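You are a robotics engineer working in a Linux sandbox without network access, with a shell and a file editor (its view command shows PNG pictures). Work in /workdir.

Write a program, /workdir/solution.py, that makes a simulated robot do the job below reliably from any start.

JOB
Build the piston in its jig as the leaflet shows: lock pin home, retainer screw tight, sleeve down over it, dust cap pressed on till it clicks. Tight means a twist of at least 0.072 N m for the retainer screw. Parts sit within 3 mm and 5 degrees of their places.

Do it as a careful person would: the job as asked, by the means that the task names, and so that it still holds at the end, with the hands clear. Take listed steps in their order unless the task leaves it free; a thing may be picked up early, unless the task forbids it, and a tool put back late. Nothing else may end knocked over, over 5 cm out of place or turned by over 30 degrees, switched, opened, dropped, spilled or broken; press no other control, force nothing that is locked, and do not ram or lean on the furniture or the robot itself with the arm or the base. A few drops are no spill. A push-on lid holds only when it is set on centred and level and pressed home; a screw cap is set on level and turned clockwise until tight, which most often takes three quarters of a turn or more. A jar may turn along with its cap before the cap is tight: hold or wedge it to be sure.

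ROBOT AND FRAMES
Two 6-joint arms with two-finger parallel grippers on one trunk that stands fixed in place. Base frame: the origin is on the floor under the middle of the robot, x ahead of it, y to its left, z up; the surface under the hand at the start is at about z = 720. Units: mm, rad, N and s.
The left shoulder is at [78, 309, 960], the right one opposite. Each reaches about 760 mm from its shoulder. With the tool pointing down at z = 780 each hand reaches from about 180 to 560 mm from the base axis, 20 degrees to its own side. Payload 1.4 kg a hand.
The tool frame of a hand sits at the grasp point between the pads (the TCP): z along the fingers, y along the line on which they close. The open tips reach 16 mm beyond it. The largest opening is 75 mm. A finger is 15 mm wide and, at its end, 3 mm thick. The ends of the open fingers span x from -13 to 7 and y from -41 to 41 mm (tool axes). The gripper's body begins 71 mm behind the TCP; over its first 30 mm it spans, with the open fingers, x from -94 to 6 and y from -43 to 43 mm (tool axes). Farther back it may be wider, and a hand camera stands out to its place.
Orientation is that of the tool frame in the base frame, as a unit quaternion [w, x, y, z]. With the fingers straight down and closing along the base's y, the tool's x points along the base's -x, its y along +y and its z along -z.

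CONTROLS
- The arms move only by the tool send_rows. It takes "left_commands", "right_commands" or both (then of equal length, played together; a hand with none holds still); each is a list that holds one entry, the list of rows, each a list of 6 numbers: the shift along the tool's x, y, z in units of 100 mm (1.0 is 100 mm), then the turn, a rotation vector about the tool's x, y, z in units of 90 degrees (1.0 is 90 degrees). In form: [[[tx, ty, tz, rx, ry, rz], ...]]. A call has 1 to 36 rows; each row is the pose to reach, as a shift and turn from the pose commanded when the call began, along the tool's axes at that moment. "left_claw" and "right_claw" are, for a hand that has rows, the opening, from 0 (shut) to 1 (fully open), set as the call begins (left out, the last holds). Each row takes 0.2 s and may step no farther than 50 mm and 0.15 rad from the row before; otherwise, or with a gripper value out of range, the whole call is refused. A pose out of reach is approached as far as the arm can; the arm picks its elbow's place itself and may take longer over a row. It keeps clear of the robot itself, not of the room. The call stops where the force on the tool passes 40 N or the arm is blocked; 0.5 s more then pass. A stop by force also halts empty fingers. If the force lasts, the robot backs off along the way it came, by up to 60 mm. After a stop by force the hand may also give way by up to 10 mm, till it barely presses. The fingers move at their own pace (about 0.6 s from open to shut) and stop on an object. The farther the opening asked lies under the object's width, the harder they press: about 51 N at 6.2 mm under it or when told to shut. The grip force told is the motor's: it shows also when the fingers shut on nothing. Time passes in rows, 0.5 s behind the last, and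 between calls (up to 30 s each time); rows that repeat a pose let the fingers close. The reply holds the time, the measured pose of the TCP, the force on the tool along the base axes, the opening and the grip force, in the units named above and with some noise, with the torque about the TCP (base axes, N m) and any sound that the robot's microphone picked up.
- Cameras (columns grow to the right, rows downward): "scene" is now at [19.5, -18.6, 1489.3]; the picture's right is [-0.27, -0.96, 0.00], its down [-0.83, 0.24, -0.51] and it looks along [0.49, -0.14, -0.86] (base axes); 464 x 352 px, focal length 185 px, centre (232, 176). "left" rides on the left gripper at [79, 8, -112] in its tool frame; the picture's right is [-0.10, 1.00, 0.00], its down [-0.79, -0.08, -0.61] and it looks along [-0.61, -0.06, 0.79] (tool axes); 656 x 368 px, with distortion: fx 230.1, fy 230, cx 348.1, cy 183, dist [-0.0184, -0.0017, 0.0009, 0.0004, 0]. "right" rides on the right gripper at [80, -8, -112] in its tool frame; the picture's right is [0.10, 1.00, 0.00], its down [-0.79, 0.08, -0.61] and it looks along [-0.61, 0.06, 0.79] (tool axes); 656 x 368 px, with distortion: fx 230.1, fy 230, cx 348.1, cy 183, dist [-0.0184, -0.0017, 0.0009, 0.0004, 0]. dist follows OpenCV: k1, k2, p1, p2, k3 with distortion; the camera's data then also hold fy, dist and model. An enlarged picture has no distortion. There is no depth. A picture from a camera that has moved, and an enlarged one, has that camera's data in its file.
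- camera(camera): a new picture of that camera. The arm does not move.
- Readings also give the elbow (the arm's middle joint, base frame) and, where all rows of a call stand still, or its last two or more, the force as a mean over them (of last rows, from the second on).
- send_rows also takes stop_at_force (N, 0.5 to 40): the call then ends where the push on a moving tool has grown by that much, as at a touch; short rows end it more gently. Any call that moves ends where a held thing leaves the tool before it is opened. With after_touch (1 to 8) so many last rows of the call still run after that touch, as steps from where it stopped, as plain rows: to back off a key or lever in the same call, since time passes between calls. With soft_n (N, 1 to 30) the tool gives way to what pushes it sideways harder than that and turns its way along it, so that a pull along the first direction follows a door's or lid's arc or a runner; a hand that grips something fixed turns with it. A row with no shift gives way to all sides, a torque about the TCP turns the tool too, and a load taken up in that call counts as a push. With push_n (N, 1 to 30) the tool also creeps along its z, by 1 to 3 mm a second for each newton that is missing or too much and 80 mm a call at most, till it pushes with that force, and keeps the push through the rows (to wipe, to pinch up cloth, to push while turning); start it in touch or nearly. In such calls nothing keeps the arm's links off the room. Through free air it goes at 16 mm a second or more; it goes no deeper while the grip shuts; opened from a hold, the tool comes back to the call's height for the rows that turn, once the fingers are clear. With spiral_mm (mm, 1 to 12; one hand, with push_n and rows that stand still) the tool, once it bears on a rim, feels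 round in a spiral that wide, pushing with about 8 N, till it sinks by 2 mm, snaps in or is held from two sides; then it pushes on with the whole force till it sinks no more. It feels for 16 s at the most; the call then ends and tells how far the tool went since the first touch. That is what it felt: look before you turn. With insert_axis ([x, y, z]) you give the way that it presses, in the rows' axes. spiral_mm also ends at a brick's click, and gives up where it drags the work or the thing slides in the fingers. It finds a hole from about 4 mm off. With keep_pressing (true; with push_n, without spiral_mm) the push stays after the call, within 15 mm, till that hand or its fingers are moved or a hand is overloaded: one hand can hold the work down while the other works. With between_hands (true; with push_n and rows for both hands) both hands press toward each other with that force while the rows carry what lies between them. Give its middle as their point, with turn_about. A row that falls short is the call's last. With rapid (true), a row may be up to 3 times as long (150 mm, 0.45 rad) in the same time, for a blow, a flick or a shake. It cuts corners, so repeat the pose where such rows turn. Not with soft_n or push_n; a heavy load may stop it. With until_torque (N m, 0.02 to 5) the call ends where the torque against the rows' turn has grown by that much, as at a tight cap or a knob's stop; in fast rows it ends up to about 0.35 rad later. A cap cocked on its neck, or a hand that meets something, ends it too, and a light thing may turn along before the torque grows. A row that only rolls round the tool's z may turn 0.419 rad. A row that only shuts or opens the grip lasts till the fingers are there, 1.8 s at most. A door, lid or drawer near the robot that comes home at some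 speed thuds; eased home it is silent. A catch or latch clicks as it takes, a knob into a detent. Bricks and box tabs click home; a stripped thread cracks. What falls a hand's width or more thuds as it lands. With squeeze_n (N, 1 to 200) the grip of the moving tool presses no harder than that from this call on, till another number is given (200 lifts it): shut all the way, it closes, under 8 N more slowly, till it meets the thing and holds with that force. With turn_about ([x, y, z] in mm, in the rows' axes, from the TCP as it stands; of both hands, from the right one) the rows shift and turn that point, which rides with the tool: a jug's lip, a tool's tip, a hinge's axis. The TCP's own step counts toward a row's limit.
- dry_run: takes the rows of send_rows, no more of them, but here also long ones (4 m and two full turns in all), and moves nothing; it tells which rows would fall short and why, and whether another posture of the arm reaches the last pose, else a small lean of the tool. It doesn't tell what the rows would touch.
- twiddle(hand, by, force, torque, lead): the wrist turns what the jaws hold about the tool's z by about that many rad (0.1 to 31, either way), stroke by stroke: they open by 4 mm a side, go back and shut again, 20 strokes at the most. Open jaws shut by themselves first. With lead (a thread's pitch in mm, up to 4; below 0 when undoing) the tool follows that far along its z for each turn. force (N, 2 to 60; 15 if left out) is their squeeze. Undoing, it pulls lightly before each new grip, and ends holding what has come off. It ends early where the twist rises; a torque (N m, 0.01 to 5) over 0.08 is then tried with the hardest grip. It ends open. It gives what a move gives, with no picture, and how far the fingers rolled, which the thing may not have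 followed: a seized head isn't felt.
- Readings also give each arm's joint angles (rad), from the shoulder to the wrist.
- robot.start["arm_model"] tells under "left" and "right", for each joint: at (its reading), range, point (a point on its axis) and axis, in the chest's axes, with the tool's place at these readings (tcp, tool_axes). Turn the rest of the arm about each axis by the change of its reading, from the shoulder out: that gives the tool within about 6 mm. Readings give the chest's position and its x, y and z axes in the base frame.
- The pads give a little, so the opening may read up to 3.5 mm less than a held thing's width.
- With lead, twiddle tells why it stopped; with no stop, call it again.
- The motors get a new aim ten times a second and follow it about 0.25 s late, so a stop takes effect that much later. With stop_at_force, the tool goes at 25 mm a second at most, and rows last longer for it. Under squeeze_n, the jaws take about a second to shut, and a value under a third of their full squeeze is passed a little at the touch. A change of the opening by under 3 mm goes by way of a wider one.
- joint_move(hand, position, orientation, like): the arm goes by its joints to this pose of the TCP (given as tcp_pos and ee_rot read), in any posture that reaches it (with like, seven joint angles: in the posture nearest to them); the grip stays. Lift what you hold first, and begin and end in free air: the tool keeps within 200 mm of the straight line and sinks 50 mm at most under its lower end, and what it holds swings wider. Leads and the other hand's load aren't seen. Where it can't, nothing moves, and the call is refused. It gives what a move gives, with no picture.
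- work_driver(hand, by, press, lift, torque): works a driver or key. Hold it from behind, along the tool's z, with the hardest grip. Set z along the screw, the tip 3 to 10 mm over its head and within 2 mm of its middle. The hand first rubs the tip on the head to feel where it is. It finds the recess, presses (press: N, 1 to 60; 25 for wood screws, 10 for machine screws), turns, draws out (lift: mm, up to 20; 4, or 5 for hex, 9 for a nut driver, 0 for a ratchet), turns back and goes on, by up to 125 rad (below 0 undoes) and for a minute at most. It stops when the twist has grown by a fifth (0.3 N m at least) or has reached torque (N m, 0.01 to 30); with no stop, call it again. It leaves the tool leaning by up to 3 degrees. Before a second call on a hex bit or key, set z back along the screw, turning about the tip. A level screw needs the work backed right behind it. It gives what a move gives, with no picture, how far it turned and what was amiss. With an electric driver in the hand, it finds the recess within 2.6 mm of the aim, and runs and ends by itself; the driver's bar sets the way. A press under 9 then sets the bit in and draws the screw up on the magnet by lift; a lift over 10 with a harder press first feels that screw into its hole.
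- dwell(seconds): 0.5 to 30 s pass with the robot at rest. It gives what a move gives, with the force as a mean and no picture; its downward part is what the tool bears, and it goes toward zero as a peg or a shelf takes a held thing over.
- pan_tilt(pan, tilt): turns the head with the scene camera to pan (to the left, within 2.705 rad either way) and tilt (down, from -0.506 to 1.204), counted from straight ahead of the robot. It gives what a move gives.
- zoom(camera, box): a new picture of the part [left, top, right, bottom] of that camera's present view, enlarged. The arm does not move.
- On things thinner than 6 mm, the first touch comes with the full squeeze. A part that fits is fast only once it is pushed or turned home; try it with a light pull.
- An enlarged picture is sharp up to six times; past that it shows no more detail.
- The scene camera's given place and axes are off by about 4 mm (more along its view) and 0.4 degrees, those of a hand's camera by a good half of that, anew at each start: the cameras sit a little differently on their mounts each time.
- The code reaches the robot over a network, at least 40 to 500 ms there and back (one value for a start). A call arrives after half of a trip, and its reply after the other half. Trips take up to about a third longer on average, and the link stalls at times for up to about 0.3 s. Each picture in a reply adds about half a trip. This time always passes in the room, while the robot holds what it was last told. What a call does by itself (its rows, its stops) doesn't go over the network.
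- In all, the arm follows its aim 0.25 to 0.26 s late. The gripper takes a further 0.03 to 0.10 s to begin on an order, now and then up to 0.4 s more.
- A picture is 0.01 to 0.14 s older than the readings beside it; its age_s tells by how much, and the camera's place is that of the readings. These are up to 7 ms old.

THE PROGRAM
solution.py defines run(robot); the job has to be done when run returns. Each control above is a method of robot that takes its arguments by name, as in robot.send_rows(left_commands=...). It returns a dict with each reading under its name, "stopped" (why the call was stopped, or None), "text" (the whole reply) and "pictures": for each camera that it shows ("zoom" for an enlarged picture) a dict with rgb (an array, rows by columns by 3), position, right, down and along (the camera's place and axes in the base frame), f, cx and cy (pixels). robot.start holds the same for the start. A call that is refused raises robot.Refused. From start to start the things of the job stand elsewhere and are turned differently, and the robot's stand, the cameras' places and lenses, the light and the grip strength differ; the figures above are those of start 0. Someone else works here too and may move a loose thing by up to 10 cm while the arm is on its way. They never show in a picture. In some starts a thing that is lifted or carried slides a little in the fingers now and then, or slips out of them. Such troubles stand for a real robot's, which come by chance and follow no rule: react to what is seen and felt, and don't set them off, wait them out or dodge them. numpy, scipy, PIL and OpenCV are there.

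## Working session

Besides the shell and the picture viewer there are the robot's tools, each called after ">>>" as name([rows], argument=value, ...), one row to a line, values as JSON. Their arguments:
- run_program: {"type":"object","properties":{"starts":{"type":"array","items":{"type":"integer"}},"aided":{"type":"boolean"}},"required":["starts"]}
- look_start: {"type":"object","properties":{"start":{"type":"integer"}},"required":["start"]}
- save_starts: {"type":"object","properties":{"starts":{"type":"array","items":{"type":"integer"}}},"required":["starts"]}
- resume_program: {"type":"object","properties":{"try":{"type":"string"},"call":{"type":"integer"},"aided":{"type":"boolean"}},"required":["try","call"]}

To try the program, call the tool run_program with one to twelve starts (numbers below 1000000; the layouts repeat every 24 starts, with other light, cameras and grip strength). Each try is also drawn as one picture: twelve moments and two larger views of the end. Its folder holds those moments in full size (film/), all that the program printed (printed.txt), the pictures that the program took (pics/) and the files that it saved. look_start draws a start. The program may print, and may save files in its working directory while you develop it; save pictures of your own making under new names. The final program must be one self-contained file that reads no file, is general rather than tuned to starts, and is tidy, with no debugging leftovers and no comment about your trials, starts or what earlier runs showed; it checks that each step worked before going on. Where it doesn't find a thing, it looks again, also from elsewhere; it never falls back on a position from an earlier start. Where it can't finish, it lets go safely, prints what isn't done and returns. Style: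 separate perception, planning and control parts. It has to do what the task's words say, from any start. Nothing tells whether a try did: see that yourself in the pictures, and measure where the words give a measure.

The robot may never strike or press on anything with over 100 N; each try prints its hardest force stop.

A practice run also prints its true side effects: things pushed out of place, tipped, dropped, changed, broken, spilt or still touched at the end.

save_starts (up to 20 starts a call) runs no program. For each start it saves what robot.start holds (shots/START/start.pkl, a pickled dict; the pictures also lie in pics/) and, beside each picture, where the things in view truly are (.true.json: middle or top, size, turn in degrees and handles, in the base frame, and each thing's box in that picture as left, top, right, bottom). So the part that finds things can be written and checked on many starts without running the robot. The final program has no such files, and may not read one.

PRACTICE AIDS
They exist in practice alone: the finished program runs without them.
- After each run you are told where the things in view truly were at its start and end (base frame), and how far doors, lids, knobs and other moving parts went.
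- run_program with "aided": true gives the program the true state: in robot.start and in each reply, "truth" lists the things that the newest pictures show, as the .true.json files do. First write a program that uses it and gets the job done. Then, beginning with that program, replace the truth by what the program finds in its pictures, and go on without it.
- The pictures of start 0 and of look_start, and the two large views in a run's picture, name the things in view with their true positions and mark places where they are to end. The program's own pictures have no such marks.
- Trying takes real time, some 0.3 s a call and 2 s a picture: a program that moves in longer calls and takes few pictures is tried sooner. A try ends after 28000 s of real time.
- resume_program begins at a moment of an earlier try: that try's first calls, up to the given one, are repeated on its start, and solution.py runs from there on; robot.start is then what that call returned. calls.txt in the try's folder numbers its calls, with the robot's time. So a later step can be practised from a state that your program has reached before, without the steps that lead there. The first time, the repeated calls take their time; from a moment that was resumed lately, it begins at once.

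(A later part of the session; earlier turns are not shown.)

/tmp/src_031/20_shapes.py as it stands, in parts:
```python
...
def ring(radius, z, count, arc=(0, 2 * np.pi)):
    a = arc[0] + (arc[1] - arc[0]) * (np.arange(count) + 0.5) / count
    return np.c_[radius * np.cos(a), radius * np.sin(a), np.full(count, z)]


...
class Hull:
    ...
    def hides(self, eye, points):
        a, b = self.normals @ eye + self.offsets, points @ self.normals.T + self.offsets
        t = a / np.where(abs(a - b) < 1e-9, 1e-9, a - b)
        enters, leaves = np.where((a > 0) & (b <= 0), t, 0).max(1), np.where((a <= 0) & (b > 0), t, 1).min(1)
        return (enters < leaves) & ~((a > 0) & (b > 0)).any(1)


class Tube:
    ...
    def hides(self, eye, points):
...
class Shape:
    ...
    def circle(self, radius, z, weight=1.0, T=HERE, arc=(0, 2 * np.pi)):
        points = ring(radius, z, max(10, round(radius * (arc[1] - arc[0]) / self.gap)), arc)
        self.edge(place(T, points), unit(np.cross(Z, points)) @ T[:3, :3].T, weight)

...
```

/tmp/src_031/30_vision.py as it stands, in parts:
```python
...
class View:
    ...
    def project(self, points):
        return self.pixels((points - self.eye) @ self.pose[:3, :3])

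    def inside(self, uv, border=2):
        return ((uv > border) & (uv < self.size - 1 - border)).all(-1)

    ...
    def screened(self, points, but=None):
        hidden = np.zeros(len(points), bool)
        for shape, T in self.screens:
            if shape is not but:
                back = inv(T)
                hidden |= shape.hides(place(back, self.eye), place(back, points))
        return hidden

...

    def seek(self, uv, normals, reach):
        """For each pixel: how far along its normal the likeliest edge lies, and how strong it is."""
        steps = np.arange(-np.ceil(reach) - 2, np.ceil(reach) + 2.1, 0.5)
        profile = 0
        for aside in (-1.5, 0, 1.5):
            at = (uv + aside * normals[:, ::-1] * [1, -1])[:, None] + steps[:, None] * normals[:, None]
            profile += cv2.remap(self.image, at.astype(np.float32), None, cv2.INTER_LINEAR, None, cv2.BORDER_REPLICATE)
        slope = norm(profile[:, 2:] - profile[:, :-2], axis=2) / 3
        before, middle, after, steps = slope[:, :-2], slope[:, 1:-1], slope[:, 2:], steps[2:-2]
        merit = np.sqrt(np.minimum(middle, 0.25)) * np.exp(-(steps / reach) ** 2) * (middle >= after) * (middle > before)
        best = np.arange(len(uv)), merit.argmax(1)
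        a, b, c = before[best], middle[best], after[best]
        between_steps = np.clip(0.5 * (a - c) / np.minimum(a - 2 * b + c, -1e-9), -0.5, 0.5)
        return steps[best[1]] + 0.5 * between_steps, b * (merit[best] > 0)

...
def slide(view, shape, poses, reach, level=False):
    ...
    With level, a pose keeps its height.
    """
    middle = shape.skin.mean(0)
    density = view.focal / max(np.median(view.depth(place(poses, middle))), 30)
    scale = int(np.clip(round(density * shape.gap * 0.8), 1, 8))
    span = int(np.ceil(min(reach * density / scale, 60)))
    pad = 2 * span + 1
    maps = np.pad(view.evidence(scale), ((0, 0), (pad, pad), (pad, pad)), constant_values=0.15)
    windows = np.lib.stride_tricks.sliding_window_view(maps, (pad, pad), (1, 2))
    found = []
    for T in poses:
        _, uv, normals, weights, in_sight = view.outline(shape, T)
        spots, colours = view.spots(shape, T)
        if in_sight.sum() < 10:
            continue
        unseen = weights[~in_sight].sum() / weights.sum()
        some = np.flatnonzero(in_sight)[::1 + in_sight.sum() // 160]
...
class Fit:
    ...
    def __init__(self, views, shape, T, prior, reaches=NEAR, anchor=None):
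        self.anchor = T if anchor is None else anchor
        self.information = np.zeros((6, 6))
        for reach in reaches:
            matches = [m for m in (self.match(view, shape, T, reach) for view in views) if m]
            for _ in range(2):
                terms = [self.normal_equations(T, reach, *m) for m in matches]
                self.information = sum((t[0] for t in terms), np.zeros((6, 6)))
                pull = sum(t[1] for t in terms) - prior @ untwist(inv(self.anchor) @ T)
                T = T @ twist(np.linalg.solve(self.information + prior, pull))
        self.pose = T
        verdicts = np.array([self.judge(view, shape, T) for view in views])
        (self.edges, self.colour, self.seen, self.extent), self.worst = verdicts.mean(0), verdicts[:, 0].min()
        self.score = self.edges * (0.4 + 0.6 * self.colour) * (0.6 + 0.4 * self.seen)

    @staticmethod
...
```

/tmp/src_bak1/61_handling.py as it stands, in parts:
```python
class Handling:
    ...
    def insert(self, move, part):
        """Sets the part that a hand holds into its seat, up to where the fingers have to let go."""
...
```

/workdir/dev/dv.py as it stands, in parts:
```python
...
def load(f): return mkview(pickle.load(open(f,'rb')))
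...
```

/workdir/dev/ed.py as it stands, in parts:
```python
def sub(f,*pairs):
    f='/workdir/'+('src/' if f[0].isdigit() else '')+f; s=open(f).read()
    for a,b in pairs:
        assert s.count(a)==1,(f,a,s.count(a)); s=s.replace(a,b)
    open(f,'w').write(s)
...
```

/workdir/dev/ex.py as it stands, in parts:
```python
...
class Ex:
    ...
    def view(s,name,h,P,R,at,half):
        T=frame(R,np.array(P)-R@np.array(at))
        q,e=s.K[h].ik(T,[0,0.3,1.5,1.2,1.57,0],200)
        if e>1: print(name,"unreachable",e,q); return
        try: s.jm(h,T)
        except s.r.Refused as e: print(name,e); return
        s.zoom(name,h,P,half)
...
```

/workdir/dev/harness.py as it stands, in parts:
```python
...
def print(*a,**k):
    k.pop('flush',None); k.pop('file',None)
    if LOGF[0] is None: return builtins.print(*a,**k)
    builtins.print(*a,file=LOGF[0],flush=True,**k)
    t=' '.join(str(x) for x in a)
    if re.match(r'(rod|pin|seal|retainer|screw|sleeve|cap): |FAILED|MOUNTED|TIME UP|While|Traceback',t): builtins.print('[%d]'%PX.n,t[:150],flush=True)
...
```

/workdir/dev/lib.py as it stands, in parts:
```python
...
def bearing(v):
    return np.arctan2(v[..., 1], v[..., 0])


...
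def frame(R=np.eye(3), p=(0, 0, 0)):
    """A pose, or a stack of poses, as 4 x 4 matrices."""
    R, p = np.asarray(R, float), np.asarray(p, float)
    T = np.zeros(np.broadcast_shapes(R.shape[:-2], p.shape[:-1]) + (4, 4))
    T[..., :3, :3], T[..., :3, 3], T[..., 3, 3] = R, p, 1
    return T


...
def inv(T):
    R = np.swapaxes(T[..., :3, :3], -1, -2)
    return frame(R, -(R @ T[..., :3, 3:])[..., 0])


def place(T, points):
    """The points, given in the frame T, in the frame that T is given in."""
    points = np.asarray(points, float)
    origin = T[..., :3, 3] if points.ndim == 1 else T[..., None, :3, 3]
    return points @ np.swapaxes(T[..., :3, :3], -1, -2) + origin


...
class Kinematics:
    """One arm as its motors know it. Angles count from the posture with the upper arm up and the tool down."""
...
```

```bash
cd /workdir; cat src/41_grasps.py
```

```text
def raised(T, height):
    """The tool's pose moved as straight up as it can be without a step toward either jaw."""
    jaws = T[..., :3, 1]
    return shift(height * unit(Z - jaws[..., 2:] * jaws)) @ T


def askew(T, angle):
    """The tool's pose swung about the upright between its fingertips."""
    return swung(T, place(T, 11 * Z), angle)


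class Move:
    """A hand's grasp on a part (the tool in the part's frame), and the pose in which it sets the part down."""

    def __init__(self, part, arm, hold, grasp, goal, cost):
        self.part, self.arm, self.hold, self.grasp, self.goal, self.cost = part, arm, hold, grasp, goal, cost
        self.spare, self.skew, self.seats, self.topples = 15, 0.0, False, False

    @property
    def opening(self):
        return min(OPEN, self.hold.width + self.spare)

    def tool_on(self, T):
        """The tool's pose in which the jaws shut on the part at T."""
        return askew(T @ self.grasp, self.skew)


class GraspPlanner:
    """Chooses hand and grasp so that a part can be both picked up and put where it has to go."""

    LIFT = 30.0
    # how much wider than the part the jaws open, how far askew they come (degrees), and what that costs
    STYLES = ((18, 0, 0), (11, 0, 1.5), (7, 0, 4), (26, 20, 5), (26, -20, 5), (34, 38, 8), (34, -38, 8))

    def __init__(self, planner):
        self.planner, self.bench = planner, planner.bench
        self.failures = []

    def ease(self, arm, poses, level=6.0):
        """How awkward each of the tool's poses is for the arm; infinite out of reach or down on the table."""
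        q = arm.kinematics.solve(poses)
        slack = arm.kinematics.slack(q)
        corners = np.array([[80, 0, -115, 1], [-90, 30, -55, 1], [-90, -30, -55, 1]])
        cost = 0.25 / np.maximum(slack, 0.01) + 0.6 * q[..., 4] ** 2 + 0.1 * q[..., 5] ** 2
        cost += level * poses[..., 2, 1] ** 2 + 0.8 * (1 + poses[..., 2, 2])
        for failed, posture in self.failures:
            cost += 2.5 * (failed is arm) * np.exp(-((q - posture) ** 2).sum(-1) / 0.5 ** 2)
        return np.where((slack > 0.08) & ((poses[..., 2, :] @ corners.T).min(-1) > TABLE + 8), cost, np.inf)

    @staticmethod
    def leverage(poses, seat):
        """How far the soft wrist stands beside the axis of a seat, in units of half the hand's length."""
        return norm(place(inv(seat) @ poses, [-44, 0, -240])[:, :2], axis=1) / 120

    def with_room(self, arm, cost, poses, opening, needed, but=()):
        """Adds to the costs what it takes to be in these poses with the jaws so far open."""
        cost, some = cost.copy(), np.isfinite(cost)
        if some.any():
            q = arm.model.solve(poses[some], 2)
            room = self.planner.clearance(arm, q, opening, NO_BALLS, but, True)
            cost[some] += np.where(room > needed, 2 / np.maximum(room - needed + 1, 1) + self.planner.risk(arm, q, opening), np.inf)
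        return cost

    def pick_costs(self, arm, hold, part, T, spare, skew=0.0):
        if skew and not hold.slim:
            return np.full(len(hold.grasps), np.inf)
        poses, opening = askew(T @ hold.grasps, skew), min(OPEN, hold.width + spare)
        cost = self.with_room(arm, self.ease(arm, poses), poses, opening, 0.3)
        cost = self.with_room(arm, cost, poses, hold.width, 0.3, [part.name])
        for lift in (0.3 * self.LIFT, self.LIFT):
            cost = self.with_room(arm, cost, raised(poses, lift), opening, 0.3)
        some = np.isfinite(cost)
        for lift in (12, 50) * some.any().item():
            eyes = (raised(poses[some], lift) @ arm.model.mount)[:, :3, 3]
            cost[some] += 2.5 * self.planner.things_hide(eyes, place(T, KINDS[part.name].middle), [part.name])
        return cost

    def seat_costs(self, arm, hold, part, seat):
        skin = place(part.before(seat, part.entry + 14), KINDS[part.name].shape.skin)
        if not hold.seats or any(p.distance(skin).min() < 8 for p in self.bench.prisms([part.name, *self.bench.mounted])):
            return np.full(len(hold.grasps), np.inf)
        poses, above = (part.before(seat, distance) @ hold.grasps for distance in (part.short + hold.early, part.entry + 14))
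        cost = (self.ease(arm, poses) + self.ease(arm, above)) / 2
        cost += (0.1 + part.force / 16) * self.leverage(poses, seat) ** 2 + hold.early / 2
        cost = self.with_room(arm, cost, poses, hold.width + 10, 2, [part.name])
        return self.with_room(arm, cost, above, hold.width, 6, [part.name])

    def costs(self, method, part, *arguments):
        return {(arm, hold): method(arm, hold, part, *arguments) for arm in self.planner.arms for hold in part.holds}

    @staticmethod
    def link(part, first, second, goal):
        """The best move with the costs first at the one end and second at the other."""
        moves = []
        for arm, hold in first:
            total = first[arm, hold] + hold.least_alike(second[arm, hold])
            a = total.argmin()
            b = np.where(hold.alike == hold.alike[a], second[arm, hold], np.inf).argmin()
            moves.append(Move(part, arm, hold, hold.grasps[a], goal @ hold.grasps[b] @ inv(hold.grasps[a]), total[a]))
        return min(moves, key=lambda move: move.cost)

    def best_move(self, part):
        """The move that seats a part or, if that is awkward, lays it out better."""
        seat = self.bench.seat(part)
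        seats = self.costs(self.seat_costs, part, seat)
        moves = []
        for spare, skew, penalty in self.STYLES:
            if moves and moves[0].cost < penalty + 9:
                break
            picks = self.costs(self.pick_costs, part, self.bench.poses[part.name], spare, skew * DEG)
            new = [self.link(part, picks, seats, seat)]
            new[0].seats = True
            if min([new[0].cost + penalty] + [move.cost for move in moves]) > 9:
                new += self.lay_outs(part, min(spare, 18), picks, seats)
            for move in new:
                move.spare, move.skew, move.cost = spare, skew * DEG, move.cost + penalty
            moves = sorted(moves + new, key=lambda move: move.cost)
        return moves[0]

    def choose(self, part):
        """The next move toward seating a part; it may take another part out of the way."""
        bench, move = self.bench, self.best_move(part)
        places = np.array([bench.middle(part.name), part.before(bench.seat(part), part.entry)[:3, 3]])
        for other in PARTS.values():
            if move.cost < 13 or other is part or other.name in bench.mounted or other.name not in bench.poses:
                continue
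            if norm(places - bench.middle(other.name), axis=1).min() < 170:
                kept = bench.poses.pop(other.name)
                freed = self.best_move(part).cost
                bench.poses[other.name] = kept
                if freed < min(move.cost - 6, 1e3):
                    picks = self.costs(self.pick_costs, other, kept, 15)
                    asides = self.lay_outs(other, 15, picks, picks)
                    if asides:
                        return min(asides, key=lambda aside: aside.cost)
        if not np.isfinite(move.cost):
            raise Trouble(f"no hand can get at the {part.name}")
        return move

    def choose_push(self, part, seat):
        """The hand, and the pose of its shut fingers on the part, that push it home with the least strain on the wrist."""
        moves, now = [], self.bench.poses[part.name]
        poses = seat @ part.push.grasps
        for arm in self.planner.arms:
            cost = self.ease(arm, poses, 1.0) + 2 * self.leverage(poses, seat) ** 2
            cost[cost > np.sort(cost)[150]] = np.inf
            cost = self.with_room(arm, cost, poses, 0, 6, [part.name])
            cost = self.with_room(arm, cost, part.before(now, 3) @ part.push.grasps, 0, 2)
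            cost = self.with_room(arm, cost, part.before(now, 12) @ part.push.grasps, 0, 6)
            moves.append(Move(part, arm, part.push, part.push.grasps[cost.argmin()], seat, cost.min()))
        move = min(moves, key=lambda move: move.cost)
        if not np.isfinite(move.cost):
            raise Trouble(f"no hand can push the {part.name}")
        return move

    def choose_stroke(self, seat, arms, steps):
        """A hand, and its poses along an easy clockwise stroke about the screw, of up to so many steps of 10 degrees."""
        headings, best = np.arange(180, -181, -10) * DEG, (-np.inf, None, None)
        for arm in arms:
            toward = bearing(seat[:3, 3] - arm.kinematics.base)
            for grasp in TURNING:
                poses = shift(seat[:3, 3]) @ spin(Z, toward + headings) @ grasp
                cost = self.with_room(arm, self.ease(arm, poses), shift(3 * Z) @ poses, 22, 2, ["screw"])
                cost += 3 * angle_between(grasp[:3, 2], -Z)
                for a, b in itertools.combinations(range(len(poses)), 2):
                    if 3 <= b - a <= steps and (b - a) / 2 - cost[a:b + 1].max() > best[0]:
                        best = (b - a) / 2 - cost[a:b + 1].max(), arm, poses[a:b + 1]
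        if best[1] is None:
            raise Trouble("no hand can turn the screw")
        return best[1:]

    def free_spots(self, part, count=6):
        """Spots on the table with room for a part and a hand; later parts keep out of the pin's way to the jig."""
        x, y = grid(np.arange(300, 540, 20.0), np.arange(-300, 301, 20.0))
        spots = np.c_[x, y, np.full(len(x), TABLE + 10)]
        prisms = self.bench.prisms([part.name])
        if part.name not in ("rod", "pin"):
            prisms.append(Prism(self.bench.poses["jig"] @ shift(-150 * X), [150, 80, 50]))
        room = np.min([prism.distance(spots) for prism in prisms], 0) - KINDS[part.name].radius
        merit, chosen = np.where(room > 12, np.minimum(room, 60) - abs(y) / 15 - abs(x - 400) / 8, -np.inf), []
        while len(chosen) < count and np.isfinite(merit).any():
            chosen.append(spots[merit.argmax()])
            merit[norm(spots - chosen[-1], axis=1) < 75] = -np.inf
        return chosen

    def lay_outs(self, part, spare, picks, seats):
        """Moves to free spots, with the cost of going on from there to the seat added."""
        kind, kept = KINDS[part.name], self.bench.poses[part.name]
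        picks = {key: cost for key, cost in picks.items() if np.isfinite(cost).any()}
        seats = {key: cost for key, cost in seats.items() if np.isfinite(cost).any()}
        lays = [(rest, rest) for rest in kind.stable] + [(pose, HERE) for pose in kind.toppling if kept[2, 2] < 0]
        lays = np.array([[kind.lying(pose, spot, heading * DEG) for pose in lay] for spot in self.free_spots(part) for lay in lays
                         for heading in range(0, 360, 30 if abs(lay[0][2, 2]) < 0.99 else 360)])
        if not (picks and seats and len(lays)):
            return []

        def estimate(costs, poses):
            totals = []
            for (arm, hold), cost in costs.items():
                cost = hold.least_alike(cost)
                some = np.isfinite(cost)
                totals.append((self.ease(arm, poses[:, None] @ hold.grasps[some]) + cost[some]).min(1))
            return np.min(totals, 0)

        moves = []
        for T, rest in lays[np.argsort(estimate(picks, lays[:, 0]) + np.minimum(estimate(seats, lays[:, 1]), 30))[:12]]:
            self.bench.poses[part.name] = T
            move = self.link(part, picks, {key: self.pick_costs(*key, part, T, spare) for key in picks}, T)
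            if np.isfinite(move.cost):
                self.bench.poses[part.name] = rest
                again = {key: self.pick_costs(*key, part, rest, 18) for key in seats}
                move.cost += min(self.link(part, seats, again, rest).cost, 30)
                move.topples = not np.allclose(T, rest)
                moves.append(move)
            if len(moves) == 3:
                break
        self.bench.poses[part.name] = kept
        return moves

    def letting_go(self, move, goal):
        """The tool's pose that sets a part down at the goal, or as nearly so as it still can after a slide in the fingers."""
        arm, kind = move.arm, KINDS[move.part.name]
        tools = between(goal @ inv(arm.grip), goal @ move.grasp, 4)
        tools = shift(np.outer(kind.lowest(goal) - kind.lowest(tools @ arm.grip), Z)) @ tools
        room = np.minimum(self.planner.clearance(arm, arm.model.solve(tools), extra=NO_BALLS, alone=True), 0)
        return shift(min(-room.max(), 8) * Z) @ tools[room.argmax()]
```

```bash
cd /workdir; grep -n "^right" runs/031_start55/lag.txt | python3 -c "
import sys,numpy as np
np.set_printoptions(precision=2,suppress=True,linewidth=200)
L=[l.split() for l in sys.stdin]
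for l in L:
    v=np.array(l[2:],float).reshape(-1,6)
    if abs(v[3]).max()>0.035: print(l[0],l[1],'q',v[0],'aim-q',np.degrees(v[1]-v[0]),'lag',np.degrees(v[3]))
" | head -30; cd dev; python3 - <<'EOF'
import pickle,numpy as np
from lib import *
import glob
s=pickle.load(open(glob.glob('/workdir/shots/*/start.pkl')[0],'rb'))
chest = frame(np.transpose(s["chest axes"]), s["chest position"])
k=Kinematics(s['arm_model']['right'],chest); print(k.low,k.high,k.links,k.reach)
EOF
```

```text
59:right follow q [ 0.44  0.48  0.59 -1.44 -0.13 -0.4 ] aim-q [-0.52  2.71 -0.49 -4.34  0.2   0.29] lag [-0.21  1.27 -0.33 -2.68 -0.85 -0.49]
61:right follow q [ 0.44  0.52  0.58 -1.45 -0.12 -0.41] aim-q [-0.97  2.72 -1.11 -7.28 -3.19 -0.5 ] lag [-0.49  0.27 -0.68 -3.48 -2.39  0.22]
62:right follow q [ 0.44  0.52  0.58 -1.46 -0.12 -0.4 ] aim-q [-1.22  2.67 -1.64 -9.95 -4.92  0.26] lag [-0.45  0.09 -0.67 -3.35 -2.21 -0.13]
63:right follow q [ 0.44  0.52  0.58 -1.46 -0.12 -0.41] aim-q [ -1.41   1.05  -1.79 -12.58  -6.61  -0.17] lag [-0.38  0.17 -0.61 -3.29 -2.13 -0.18]
64:right follow q [ 0.44  0.53  0.58 -1.46 -0.13 -0.41] aim-q [ -1.63   2.03  -1.9  -14.8   -8.2   -0.74] lag [-0.42 -0.55 -0.58 -2.88 -2.02 -0.01]
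65:right follow q [ 0.44  0.53  0.58 -1.46 -0.13 -0.41] aim-q [ -1.81  -1.22  -2.05 -17.11  -9.65  -0.24] lag [-0.38 -0.41 -0.61 -2.89 -1.85 -0.08]
66:right follow q [ 0.44  0.52  0.58 -1.47 -0.13 -0.41] aim-q [ -1.97  -1.18  -2.37 -19.08 -10.93  -0.23] lag [-0.36 -0.36 -0.78 -2.55 -1.65 -0.06]
67:right follow q [ 0.22  1.32 -0.96 -1.06  0.22  0.37] aim-q [-0.35  1.26 -1.14  0.7   0.98  0.48] lag [ 1.43 -1.32  0.77 16.57  9.24  0.09]
[-2.58309    -1.53589    -1.53588633 -3.10668633 -1.53589367 -2.05949   ] [ 3.01942     2.05949     1.48353367 -0.03490633  1.53588633  2.05949   ] [[ 2.00481645e+01  0.00000000e+00  9.60000000e+02]
 [-7.17948201e-02 -0.00000000e+00  2.63950173e+02]
 [ 2.45035667e+02 -0.00000000e+00  6.00044280e+01]
 [ 1.72765687e-02  0.00000000e+00 -7.39801359e+01]] [ 44.06845216  -0.         166.33463892]
```

```bash
cd /workdir/dev; ls ../runs/031_start55/v | sed -n 20,60p; ls ../runs/031_start55/film; cat vw.py | head -60; tail -20 ../runs/031_start55/printed.txt
```

```text
020_c107_me_rod_l.pkl
021_c107_me_rod_l.pkl
022_c107_me_rod_r.pkl
023_c107_me_rod_r.pkl
024_c123_me_rod_l.pkl
025_c123_me_rod_l.pkl
026_c123_me_rod_r.pkl
027_c123_me_rod_r.pkl
028_c130_done_rod_l.pkl
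029_c130_done_rod_l.pkl
030_c130_done_rod_r.pkl
031_c130_done_rod_r.pkl
032_c134_ex_sleeve_l.pkl
033_c137_rf_sleeve_l.pkl
034_c141_grip_sleeve_l.pkl
035_c143_grip_sleeve_l.pkl
036_c150_ex_pin_r.pkl
037_c157_likely_pin.pkl
038_c159_st_pin_r.pkl
039_c161_ex_pin_r.pkl
040_c164_rf_pin_r.pkl
041_c170_grip_pin_r.pkl
042_c176_me_pin_r.pkl
043_c176_me_pin_r.pkl
044_c176_me_pin_l.pkl
045_c176_me_pin_l.pkl
046_c188_grip_pin_r.pkl
047_c200_likely_pin.pkl
048_c203_st_pin_r.pkl
049_c205_ex_pin_r.pkl
050_c208_rf_pin_r.pkl
051_c212_grip_pin_r.pkl
052_c219_me_pin_r.pkl
053_c219_me_pin_r.pkl
054_c219_me_pin_l.pkl
055_c219_me_pin_l.pkl
056_c227_me_pin_r.pkl
057_c227_me_pin_r.pkl
058_c227_me_pin_l.pkl
059_c227_me_pin_l.pkl
060_c234_me_pin_r.pkl
00_0s.png
01_48s.png
02_111s.png
03_163s.png
04_243s.png
05_401s.png
06_561s.png
07_882s.png
08_1031s.png
09_1207s.png
10_1493s.png
11_1692s.png
"""python3 vw.py rundir pattern... [-c cols] [-s scale] [-n no overlay]  -> /tmp/a.png"""
from dv import *
import sys,lib
Shape.tubes=[]; Shape.shells=[]
def unpl(p,memo):
    k=p[0]
    if k=='shape': return KINDS[p[1]].shape
    if k=='dict': return {a:unpl(b,memo) for a,b in p[1].items()}
    if k in('list','tuple'): return (list if k=='list' else tuple)(unpl(v,memo) for v in p[1])
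    if k=='ref': return memo[p[1]]
    if k=='proxy': return None
    if k=='view': return View(*p[1:])
    if k=='obj':
        o=memo[p[2]]=object.__new__(getattr(lib,p[1])); vars(o).update(unpl(p[3],memo)); return o
    return p[1]
def loadv(f):
    d=pickle.load(open(f,'rb')); v=View(d['rgb'],d['f'],d['c'],d['pose']); v.screens=unpl(d['screens'],{}); return v,unpl(d['things'],{})
def loadck(f): return unpl(pickle.load(open(f,'rb'))[1],{})
def files(run,pats): return [f for p in pats for f in sorted(glob.glob(f'/workdir/runs/{run}/v/{p}*'))]
if __name__=='__main__':
    a=sys.argv[1:]; o={'-c':2,'-s':1.}
    for k in o:
        if k in a: i=a.index(k); o[k]=type(o[k])(a[i+1]); del a[i:i+2]
    no='-n' in a; crop='-k' in a; a=[x for x in a if x not in('-n','-k')]; ims=[]
    for f in files(a[0],a[1:]):
        v,th=loadv(f); print(f.split('/')[-1],end=' ')
        if crop:
            ims.append(draw(v,th,o['-s'],True) if not no else draw(v,th,o['-s'],True))
        else: ims.append(draw(v,[] if no else th,o['-s'],False))
    if crop: sheet(ims,cols=o['-c'],size=1300//o['-c'])
    else: mont(ims,'/tmp/a.png',o['-c'])
[150] pin: the right arm cannot reach there
[185] pin: the right arm was stopped: stopped in row 4 (right hand): the arm was blocked; the commanded pose is now the measured one
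[721] MOUNTED ['jig', 'rod', 'pin', 'seal', 'retainer', 'screw', 'sleeve', 'cap'] t 1692
```

```bash
cd /workdir/dev; python3 vw.py 031_start55 '04[2-5]*' -c 2 -s 0.98 -n
```

```text
042_c176_me_pin_r.pkl 043_c176_me_pin_r.pkl 044_c176_me_pin_l.pkl 045_c176_me_pin_l.pkl 
```

View /tmp/a.png

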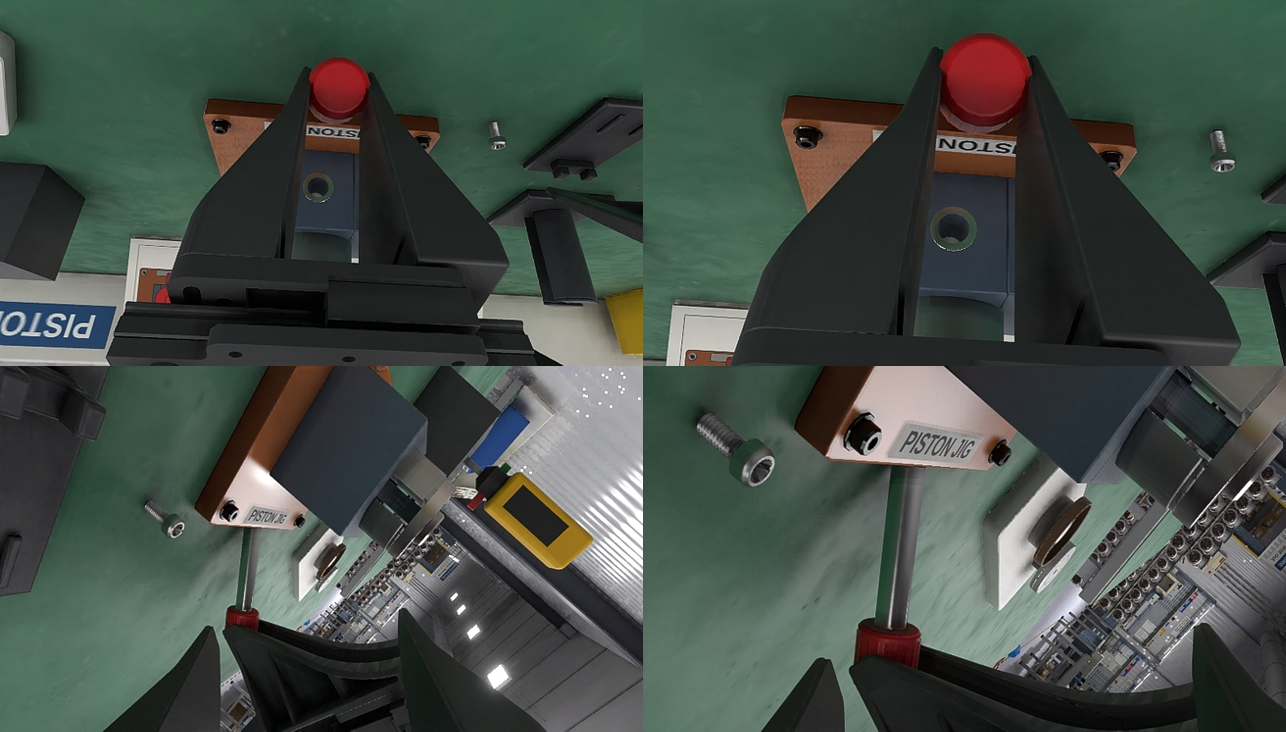

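```bash
cd /workdir/dev; python3 vw.py 031_start55 '041*' '043*' '045*' '046*' -c 2 -s 0.98; grep -E "^\[(170|176|188) " ../runs/031_start55/log.txt | cut -c1-200
```

```text
041_c170_grip_pin_r.pkl 043_c176_me_pin_r.pkl 045_c176_me_pin_l.pkl 046_c188_grip_pin_r.pkl [170 418s]   load pin 1 edges [0.41] change [ 17.82 -19.91  -4.65] [ 0.94 -5.78 34.96] w 19.7
[176 442s]   load pin 2 edges [0.39 0.27] change [-0.07  2.56  0.53] [ 0.42 -0.11 -2.78] w 19.7
[176 442s] measure pin tip [  3.81   1.37 -81.43] axis [4.73 1.62] spin -10.2
[188 471s]   load pin 1 edges [0.36] change [-0.13 -0.21  1.05] [-1.79  0.46  0.36] w 19.6
```

View /tmp/a.png

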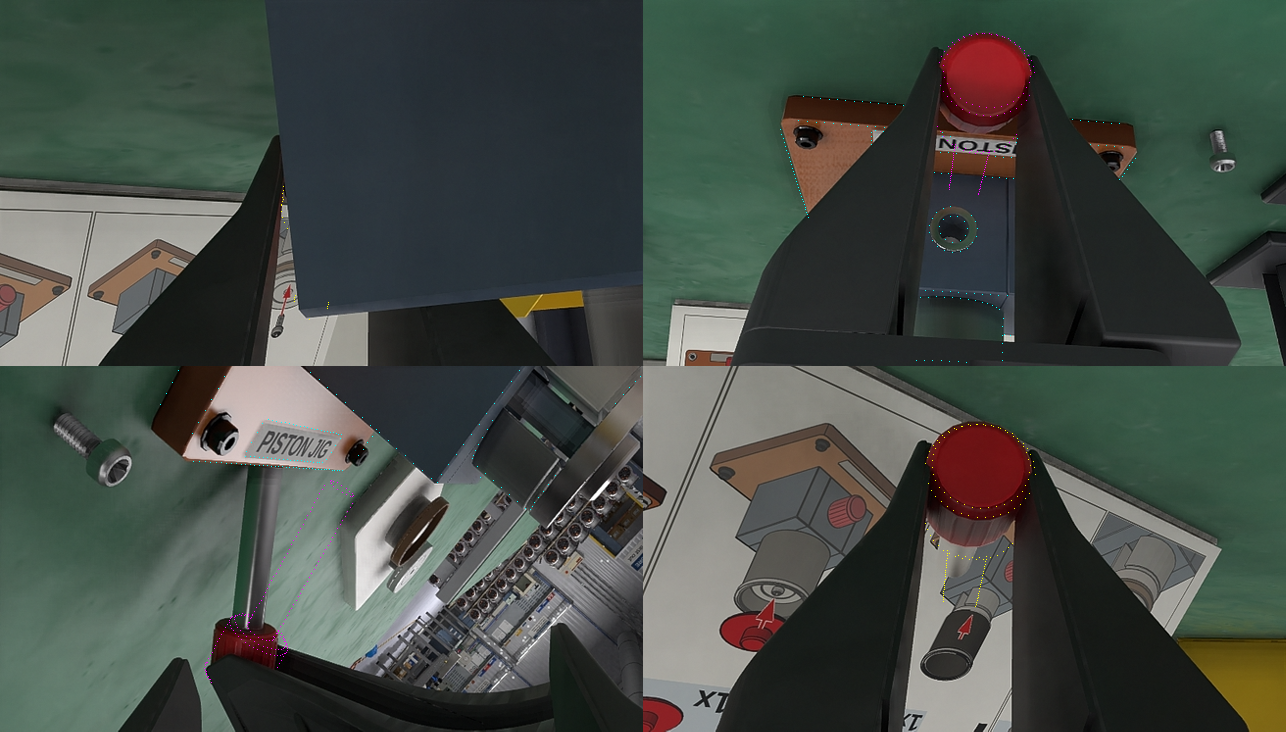

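```bash
cd /workdir; sed -n 1,134p src/20_shapes.py; grep -n -A14 "def screw_shape" src/21_things.py; grep -n -A8 "def retainer_shape" src/21_things.py; cat dev/t43.py
```

```text
# ======================================================================================================
# Models
# ======================================================================================================

HERE = np.eye(4)
ALONG_X = spin(Y, np.pi / 2)


def ring(radius, z, count, arc=(0, 2 * np.pi)):
    a = arc[0] + (arc[1] - arc[0]) * (np.arange(count) + 0.5) / count
    return np.c_[radius * np.cos(a), radius * np.sin(a), np.full(count, z)]


def spaced(a, b, gap):
    count = max(2, round(norm(np.subtract(b, a)) / gap))
    return np.linspace(a, b, 2 * count + 1)[1::2]


class Hull:
    """A convex body that blocks the view."""

    def __init__(self, corners, shrink=0.35):
        self.corners = np.asarray(corners, float)
        planes = np.unique(ConvexHull(self.corners).equations.round(5), axis=0)
        self.normals, self.offsets = planes[:, :3], planes[:, 3] + shrink

    def hides(self, eye, points):
        a, b = self.normals @ eye + self.offsets, points @ self.normals.T + self.offsets
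        t = a / np.where(abs(a - b) < 1e-9, 1e-9, a - b)
        enters, leaves = np.where((a > 0) & (b <= 0), t, 0).max(1), np.where((a <= 0) & (b > 0), t, 1).min(1)
        return (enters < leaves) & ~((a > 0) & (b > 0)).any(1)


class Tube:
    """A thin wall round the z axis that blocks the view."""

    def __init__(self, radius, bottom, top):
        self.radius, self.bottom, self.top = radius, bottom, top

    def hides(self, eye, points):
        ways = eye - points
        a, b = (ways[:, :2] ** 2).sum(1) + 1e-9, (ways[:, :2] * points[:, :2]).sum(1)
        square = b ** 2 - a * ((points[:, :2] ** 2).sum(1) - self.radius ** 2)
        t = (np.outer([-1, 1], np.sqrt(abs(square))) - b) / a
        heights = points[:, 2] + t * ways[:, 2]
        return (square > 0) & ((t > 0) & (heights > self.bottom) & (heights < self.top)).any(0)


class Prism:
    """A box whose upright edges are rounded, up to a cylinder; it is what the hands keep clear of."""

    def __init__(self, pose, half, corner=0.0):
        self.pose, self.half, self.corner = pose, np.asarray(half, float), corner

    def moved(self, T):
        return Prism(T @ self.pose, self.half, self.corner)

    def distance(self, points):
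        out = abs((points - self.pose[:3, 3]) @ self.pose[:3, :3]) - self.half + [self.corner, self.corner, 0]
        side = norm(np.maximum(out[..., :2], 0), axis=-1) + np.minimum(out[..., :2].max(-1), 0) - self.corner
        return np.hypot(np.maximum(side, 0), np.maximum(out[..., 2], 0)) + np.minimum(np.maximum(side, out[..., 2]), 0)


class Shape:
    """The edges, coloured surfaces and solid bodies of a thing, in its own frame."""

    def __init__(self, gap=2.0):
        self.gap = gap
        self.edge_rows = np.zeros((0, 7))
        self.spots, self.spot_colours = np.zeros((0, 3)), []
        self.skin = np.zeros((0, 3))
        self.walls, self.hulls, self.tubes, self.prisms = [], [], [], []

    def edge(self, points, ways, weight):
        if weight:
            self.edge_rows = np.vstack([self.edge_rows, np.c_[points, ways, np.full(len(points), weight)]])

    def line(self, a, b, weight=1.0):
        points = spaced(a, b, self.gap)
        self.edge(points, np.tile(unit(np.subtract(b, a)), (len(points), 1)), weight)

    def circle(self, radius, z, weight=1.0, T=HERE, arc=(0, 2 * np.pi)):
        points = ring(radius, z, max(10, round(radius * (arc[1] - arc[0]) / self.gap)), arc)
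        self.edge(place(T, points), unit(np.cross(Z, points)) @ T[:3, :3].T, weight)

    def paint(self, colour, points):
        if colour:
            self.spots = np.vstack([self.spots, points])
            self.spot_colours += [colour] * len(points)

    def drum(self, radius, bottom, top, colour=None, rims=(1, 1), T=HERE, bore=0.0, opaque=True):
        self.circle(radius, bottom, rims[0], T)
        self.circle(radius, top, rims[1], T)
        self.walls.append((radius, spaced(bottom, top, self.gap), T))
        rims = np.vstack([ring(radius, bottom, 24), ring(radius, top, 24)])
        if opaque:
            self.hulls.append(Hull(place(T, rims)))
        self.prisms.append(Prism(T @ shift((bottom + top) / 2 * Z), [radius, radius, (top - bottom) / 2], radius))
        count = max(6, round(radius / self.gap))
        side = np.vstack([ring(radius, z, count) for z in spaced(bottom, top, 5 * self.gap)])
        ends = [ring(r, z, count) for r in spaced(bore, radius, 5 * self.gap) for z in (bottom, top)]
        self.paint(colour, place(T, np.vstack([side] + ends * opaque)))
        self.skin = np.vstack([self.skin, place(T, np.vstack([rims[::2], side[::2]]))])

    def block(self, low, high, colour=None, corner=0.0, weights=(1, 1, 1)):
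        """weights: of the lower, the upright and the upper edges."""
        low, high = np.array(low, float), np.array(high, float)
        corners = np.array(list(itertools.product(*zip(low, high))))
        for a, b in itertools.combinations(corners, 2):
            if np.count_nonzero(a - b) == 1:
                trim = unit(b - a) * max(corner, 1) * (a[2] == b[2])
                self.line(a + trim, b - trim, weights[1 if a[2] != b[2] else 0 if a[2] == low[2] else 2])
        self.hulls.append(Hull(corners))
        self.prisms.append(Prism(shift((low + high) / 2), (high - low) / 2, corner))
        steps = np.array(list(itertools.product([0, 0.2, 0.5, 0.8, 1], repeat=3)))
        self.paint(colour, low + steps[(steps % 1 == 0).sum(1) == 1] * (high - low))
        self.skin = np.vstack([self.skin, low + steps[(steps % 1 == 0).sum(1) > 1] * (high - low)])

    def edges(self, eye):
        """Rows of point, direction and weight, with the outlines of the round bodies as seen from eye."""
        rows = [self.edge_rows]
        for radius, heights, T in self.walls:
            local = (eye - T[:3, 3]) @ T[:3, :3]
            away = max(np.hypot(local[0], local[1]), 1e-6)
            for a in bearing(local) + np.array([-1, 1]) * np.arccos(min(1, radius / away)):
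                points = place(T, [radius * np.cos(a), radius * np.sin(a), 0]) + heights[:, None] * T[:3, 2]
                rows.append(np.c_[points, np.tile(np.r_[T[:3, 2], away > 1.05 * radius], (len(points), 1))])
        return np.vstack(rows)

    def hides(self, eye, points):
        hidden = np.zeros(len(points), bool)
        for body in self.hulls + self.tubes:
            hidden |= body.hides(eye, points)
        return hidden
77:def screw_shape(shank=2.42, length=11.4, head=4.4, rim=3.0, crown=3.64, top=3.95, recess=2.8):
78-    """From the underside of the head, z toward the recess."""
79-    s = Shape(0.7)
80-    s.drum(shank, -length, 0, "metal", rims=(1, 0))
81-    s.drum(head, 0, rim, "metal")
82-    s.circle(crown, top, 0.5)
83-    s.circle(recess, top, 0.5)
84-    return s
85-
86-
87-def sleeve_shape(body=27.8, flange=29.6, height=52.2, under=48.7, mouth=27.1, bore=25.0):
88-    s = Shape(2.5)
89-    s.drum(body, 0, under, "dark", rims=(1, 0), bore=25)
90-    s.drum(flange, under, height, rims=(0.5, 1))
91-    s.circle(mouth, height)
68:def retainer_shape(radius=22.1, low=0.65, high=7.25, top=7.8, groove=12.95, hole=3.75, recess=11.4):
69-    s = Shape()
70-    s.drum(radius, low, high, "grey", bore=5)
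71-    s.circle(groove, top, 0.7)
72-    s.circle(hole, top, 2)
73-    s.circle(recess, -0.3, 1.5)
74-    return s
75-
76-
from vw import *
import os
run=sys.argv[1]; name=sys.argv[2]; ims=[]
for c in sys.argv[3:]:
    fs=files(run,['*_c%s_me_%s'%(c,name)]); fs=fs[1::2] if len(fs)>1 else fs
    for f in fs:
        v,th=loadv(f); ims.append(draw(v,th[-1:],3,True,pad=60))
sheet(ims,cols=6 if len(ims)>8 else 4,size=215 if len(ims)>8 else 320)
```

```bash
cd /workdir; python3 - <<'EOF'
import sys; sys.path.insert(0,'dev')
from ed import *
sub('20_shapes.py',("""        self.walls, self.hulls, self.tubes, self.prisms = [], [], [], []
""","""        self.walls, self.hulls, self.tubes, self.prisms = [], [], [], []
        self.thread = None
"""))
sub('21_things.py',("crown=3.64, top=3.95, recess=2.8):","crown=3.64, top=3.95, recess=2.8, pitch=0.8):"),
("""    s.circle(recess, top, 0.5)
    return s""","""    s.circle(recess, top, 0.5)
    s.thread = shank - 0.1, np.arange(1 - length, -pitch, pitch / 6)
    return s"""))
sub('30_vision.py',("""    def seek(self, uv, normals, reach):""",'''    def ribs(self, shape, T):
        """How clearly a thread, given by its radius and six heights a turn, shows in its place: 0 to about 0.4."""
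        radius, heights = shape.thread
        eye = place(inv(T), self.eye)
        lines = ring(radius, 0, 5, bearing(eye) + np.array([-1, 1]))
        points = (lines[:, None] + np.outer(heights, Z)).reshape(-1, 3)
        uv = self.project(place(T, points))
        in_sight = self.inside(uv) & ~self.screened(place(T, points), shape) & ~shape.hides(eye, points)
        level = cv2.remap(self.image, np.float32(uv).reshape(5, -1, 2), None, cv2.INTER_LINEAR).mean(2)
        taper = np.hanning(21) / 10
        level, in_sight = (sliding_window_view(a.reshape(5, -1), 21, 1) for a in (level, in_sight))
        level = level - level @ taper[:, None]
        share = 2 * abs(level @ (taper * np.exp(1j * np.pi * np.arange(21) / 3))) ** 2 / (level ** 2 @ taper + 5e-5)
        return np.mean((share - 0.1) * in_sight[..., 4:-4].all(2))

    def seek(self, uv, normals, reach):'''),
("np.lib.stride_tricks.sliding_window_view(maps","sliding_window_view(maps"),
("""        self.score = self.edges * (0.4 + 0.6 * self.colour) * (0.6 + 0.4 * self.seen)
""","""        self.ribs = np.mean([view.ribs(shape, T) for view in views]) if shape.thread else 0.0
        self.score = self.edges * (0.4 + 0.6 * self.colour) * (0.6 + 0.4 * self.seen) + 0.5 * self.ribs
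"""))
EOF
cat src/00_head.py; cat src/31_find.py | sed -n 1,128p
```

```text
"""Builds the sleeved piston in its jig, in the order of the leaflet.

The file has five parts: geometry, models, perception, planning and control; the job itself comes last.
Lengths are in mm and angles in rad. The world frame is the base frame, set true on the jig.
"""
import contextlib
import functools
import itertools

import cv2
import numpy as np
from scipy.sparse.csgraph import dijkstra
from scipy.spatial import ConvexHull
from scipy.spatial.transform import Rotation


class Trouble(Exception):
    """A step did not work and may be tried again."""


class NoWay(Trouble):
    """No free way leads to a posture."""


class Stopped(Trouble):
    """The robot has cut a move short."""
AREA = np.array([[190, -560], [770, 450]])


def differences(a, b):
    """Where two pictures from the same place differ by more than a soft shadow."""
    change = np.subtract(*(np.log(cv2.GaussianBlur(np.float32(view.rgb), (0, 0), 0.8) + 6) for view in (a, b)))
    shadow = np.clip(cv2.GaussianBlur(change.mean(2), (0, 0), 4), -0.6, 0.6)
    return cv2.morphologyEx(np.uint8(norm(change - shadow[..., None], axis=2) > 0.2), cv2.MORPH_OPEN, np.ones((3, 3)))


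def coloured_spots(view, kind, colour):
    """Spots on the table where a colour shows on an area that may be the thing, the richest first."""
    mask = likeness(cv2.GaussianBlur(view.rgb, (0, 0), 0.7), colour) > (0.75 if colour == "metal" else 0.5)
    mask = cv2.morphologyEx(mask & (1 - view.dull), cv2.MORPH_OPEN, np.ones((2, 2)))
    if colour == "metal":
        _, labels, sizes, centres = cv2.connectedComponentsWithStats(mask)
        across = np.maximum(sizes[:, 2], sizes[:, 3]) * view.depth(view.at_height(centres, TABLE)) / view.focal
        mask &= (across < 4 * kind.radius)[labels]
    height = TABLE + place(kind.rests[0], kind.middle)[2]
    points = view.at_height(np.argwhere(mask)[:, ::-1], height)
    points = points[((points[:, :2] > AREA[0]) & (points[:, :2] < AREA[1])).all(1)]
    areas = (view.depth(points) / view.focal) ** 2
    spots = []
    while len(points) and len(spots) < 12:
        cells = np.unique(points[:, :2] // kind.radius, axis=0, return_inverse=True)[1]
        spot = points[cells == np.bincount(cells, areas).argmax()].mean(0)
        for _ in range(3):
            near = norm(points - spot, axis=1) < 1.1 * kind.radius
            spot = points[near].mean(0)
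        if areas[near].sum() > 0.08 * kind.radius ** 2:
            spots.append(spot)
        points, areas = points[~near], areas[~near]
    return spots


def settle_on(view, kind, poses, reach, height=1.5):
    """The best fit of a thing that lies near one of the poses, or None."""
    middle = place(poses[0], kind.middle)
    view = view.around(middle, kind.radius + reach + 10)
    if view is None:
        return None

    def fit_near(T, reaches, x=0, y=0):
        lean = 0.012 if abs(T[2, 2]) > 0.99 else 0.12
        prior = belief(T, np.array([8, 8, height]), np.array([lean, lean, 0.15]), kind.middle)
        return Fit([view], kind.shape, shift([x, y, 0]) @ T, prior, reaches, T)

    close = view.focal > 3 * view.depth(middle)
    best = best_fit(fit_near(T, WIDE if close else NEAR) for T in slide(view, kind.shape, poses, reach, True)[:4])
    if best and close:
        # From close by, a fit may have caught on a neighbouring edge.
        best = best_fit([best, *(fit_near(best.anchor, NEAR, x, y) for x, y in itertools.product((-2, 0, 2), repeat=2))])
    return best


def tumbled(view, kind, middle, reach):
    """Fits of a thing that may lie any way round near a point, as after a fall against another thing."""
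    view = view.around(middle, kind.radius + reach + 10)
    if view is None:
        return []
    n, roll = grid(np.arange(110), np.arange(0, 180, 30 if kind.turns else 180) * DEG)
    poses = spin(Z, 2.4 * n) @ spin(Y, np.arccos(1 - (n + 0.5) / 55)) @ spin(Z, roll) @ shift(-kind.middle)
    poses = shift(view.at_height(view.project(middle), (TABLE + 2 - kind.lowest(poses))[:, None])) @ poses
    fits = []
    for T in slide(view, kind.shape, poses, reach, True)[:16]:
        for turns in (0.2, 0.1):
            fit = Fit([view], kind.shape, T, belief(T, 8, turns, kind.middle), WIDE)
            T = fit.pose
        fits.append(fit)
    return fits


def stands_free(view, shape, T):
    """The share of a thing's surroundings in the picture that is bare mat or a known thing."""
    own = view.silhouette([(shape, T)])
    around = grown(own, 7) > grown(own, 3)
    known = grown(view.silhouette(view.screens), 3)[around]
    return np.mean((likeness(view.rgb[around], "mat") > 0.3) | (known > 0)) if around.any() else 0


def accounts_for(view, kind, T, middle):
    """Of all that is neither mat nor a known thing around a place in the picture, the share that a thing there covers."""
    near = np.zeros(view.rgb.shape[:2], np.uint8)
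    cv2.circle(near, view.project(middle).round().astype(int), int(1.2 * kind.radius * view.focal / view.depth(middle)), 1, -1)
    own = view.silhouette([(kind.shape, T)])
    known = grown(view.silhouette([thing for thing in view.screens if thing[0] is not kind.shape]), 4)
    known[(own > 0) & (likeness(view.rgb, "white") + likeness(view.rgb, "orange") < 0.3)] = 0
    strange = (likeness(view.rgb, "mat") < 0.1) & (near > known)
    return grown(own, 2)[strange].sum() / (strange.sum() + 50)


def find(view, kind, rests, colours, enough=np.inf):
    """The places in a view where a thing may lie in one of the rests, as fits, the likeliest first."""
    fits, spots = [], []
    for spot in [spot for colour in colours for spot in coloured_spots(view, kind, colour)]:
        if any(norm(spot - other) < 5 for other in spots) or any(fit.score > enough for fit in fits):
            continue
        spots.append(spot)
        for rest in rests:
            fit = settle_on(view, kind, kind.lying(rest, spot, kind.headings(rest)), max(8, 0.7 * kind.radius))
            if fit:
                fit.score *= min(1, 0.1 + 1.2 * stands_free(view, kind.shape, fit.pose))
                fits.append(fit)
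    distinct = []
    for fit in sorted(fits, key=lambda f: -f.score):
        if all(norm(place(fit.pose, kind.middle) - place(f.pose, kind.middle)) > 8 + 0.5 * kind.radius for f in distinct):
            distinct.append(fit)
    return distinct


def find_leaflet(view):
    """The leaflet as a block that leans on its lower edge, and its pose; None if it is not in the picture."""
    brightness, hue = log_colour(view.rgb)
    paper = np.uint8((brightness[..., 0] > np.log(115)) & (norm(hue, axis=2) < 0.2))
    table = np.zeros_like(paper)
    corners = np.array([[x, y, TABLE] for x, y in ((550, -560), (850, -560), (850, 520), (550, 520))])
    cv2.fillConvexPoly(table, view.project(corners).round().astype(np.int32), 1)
    paper = cv2.morphologyEx(paper & table, cv2.MORPH_CLOSE, np.ones((5, 5)))
    for outline in sorted(cv2.findContours(paper, cv2.RETR_EXTERNAL, cv2.CHAIN_APPROX_NONE)[0], key=cv2.contourArea)[:-5:-1]:
        corners = view.at_height(cv2.approxPolyDP(cv2.convexHull(outline), 4, True)[:, 0], TABLE)
        for a, b in sorted(zip(corners, np.roll(corners, 1, 0)), key=lambda side: side[0][0] + side[1][0]):
            if abs(a[1] - b[1]) > max(220, 2 * abs(a[0] - b[0])):
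                half = norm(a - b) / 2 + 10
                shape = Shape(30)
                shape.block([-6, -half, -5], [40, half, 300])
                heading = bearing(np.cross((a - b) * np.sign(a[1] - b[1]), Z))
                return shape, shift((a + b) / 2) @ spin(Z, heading) @ spin(Y, 0.1)
    return None
```

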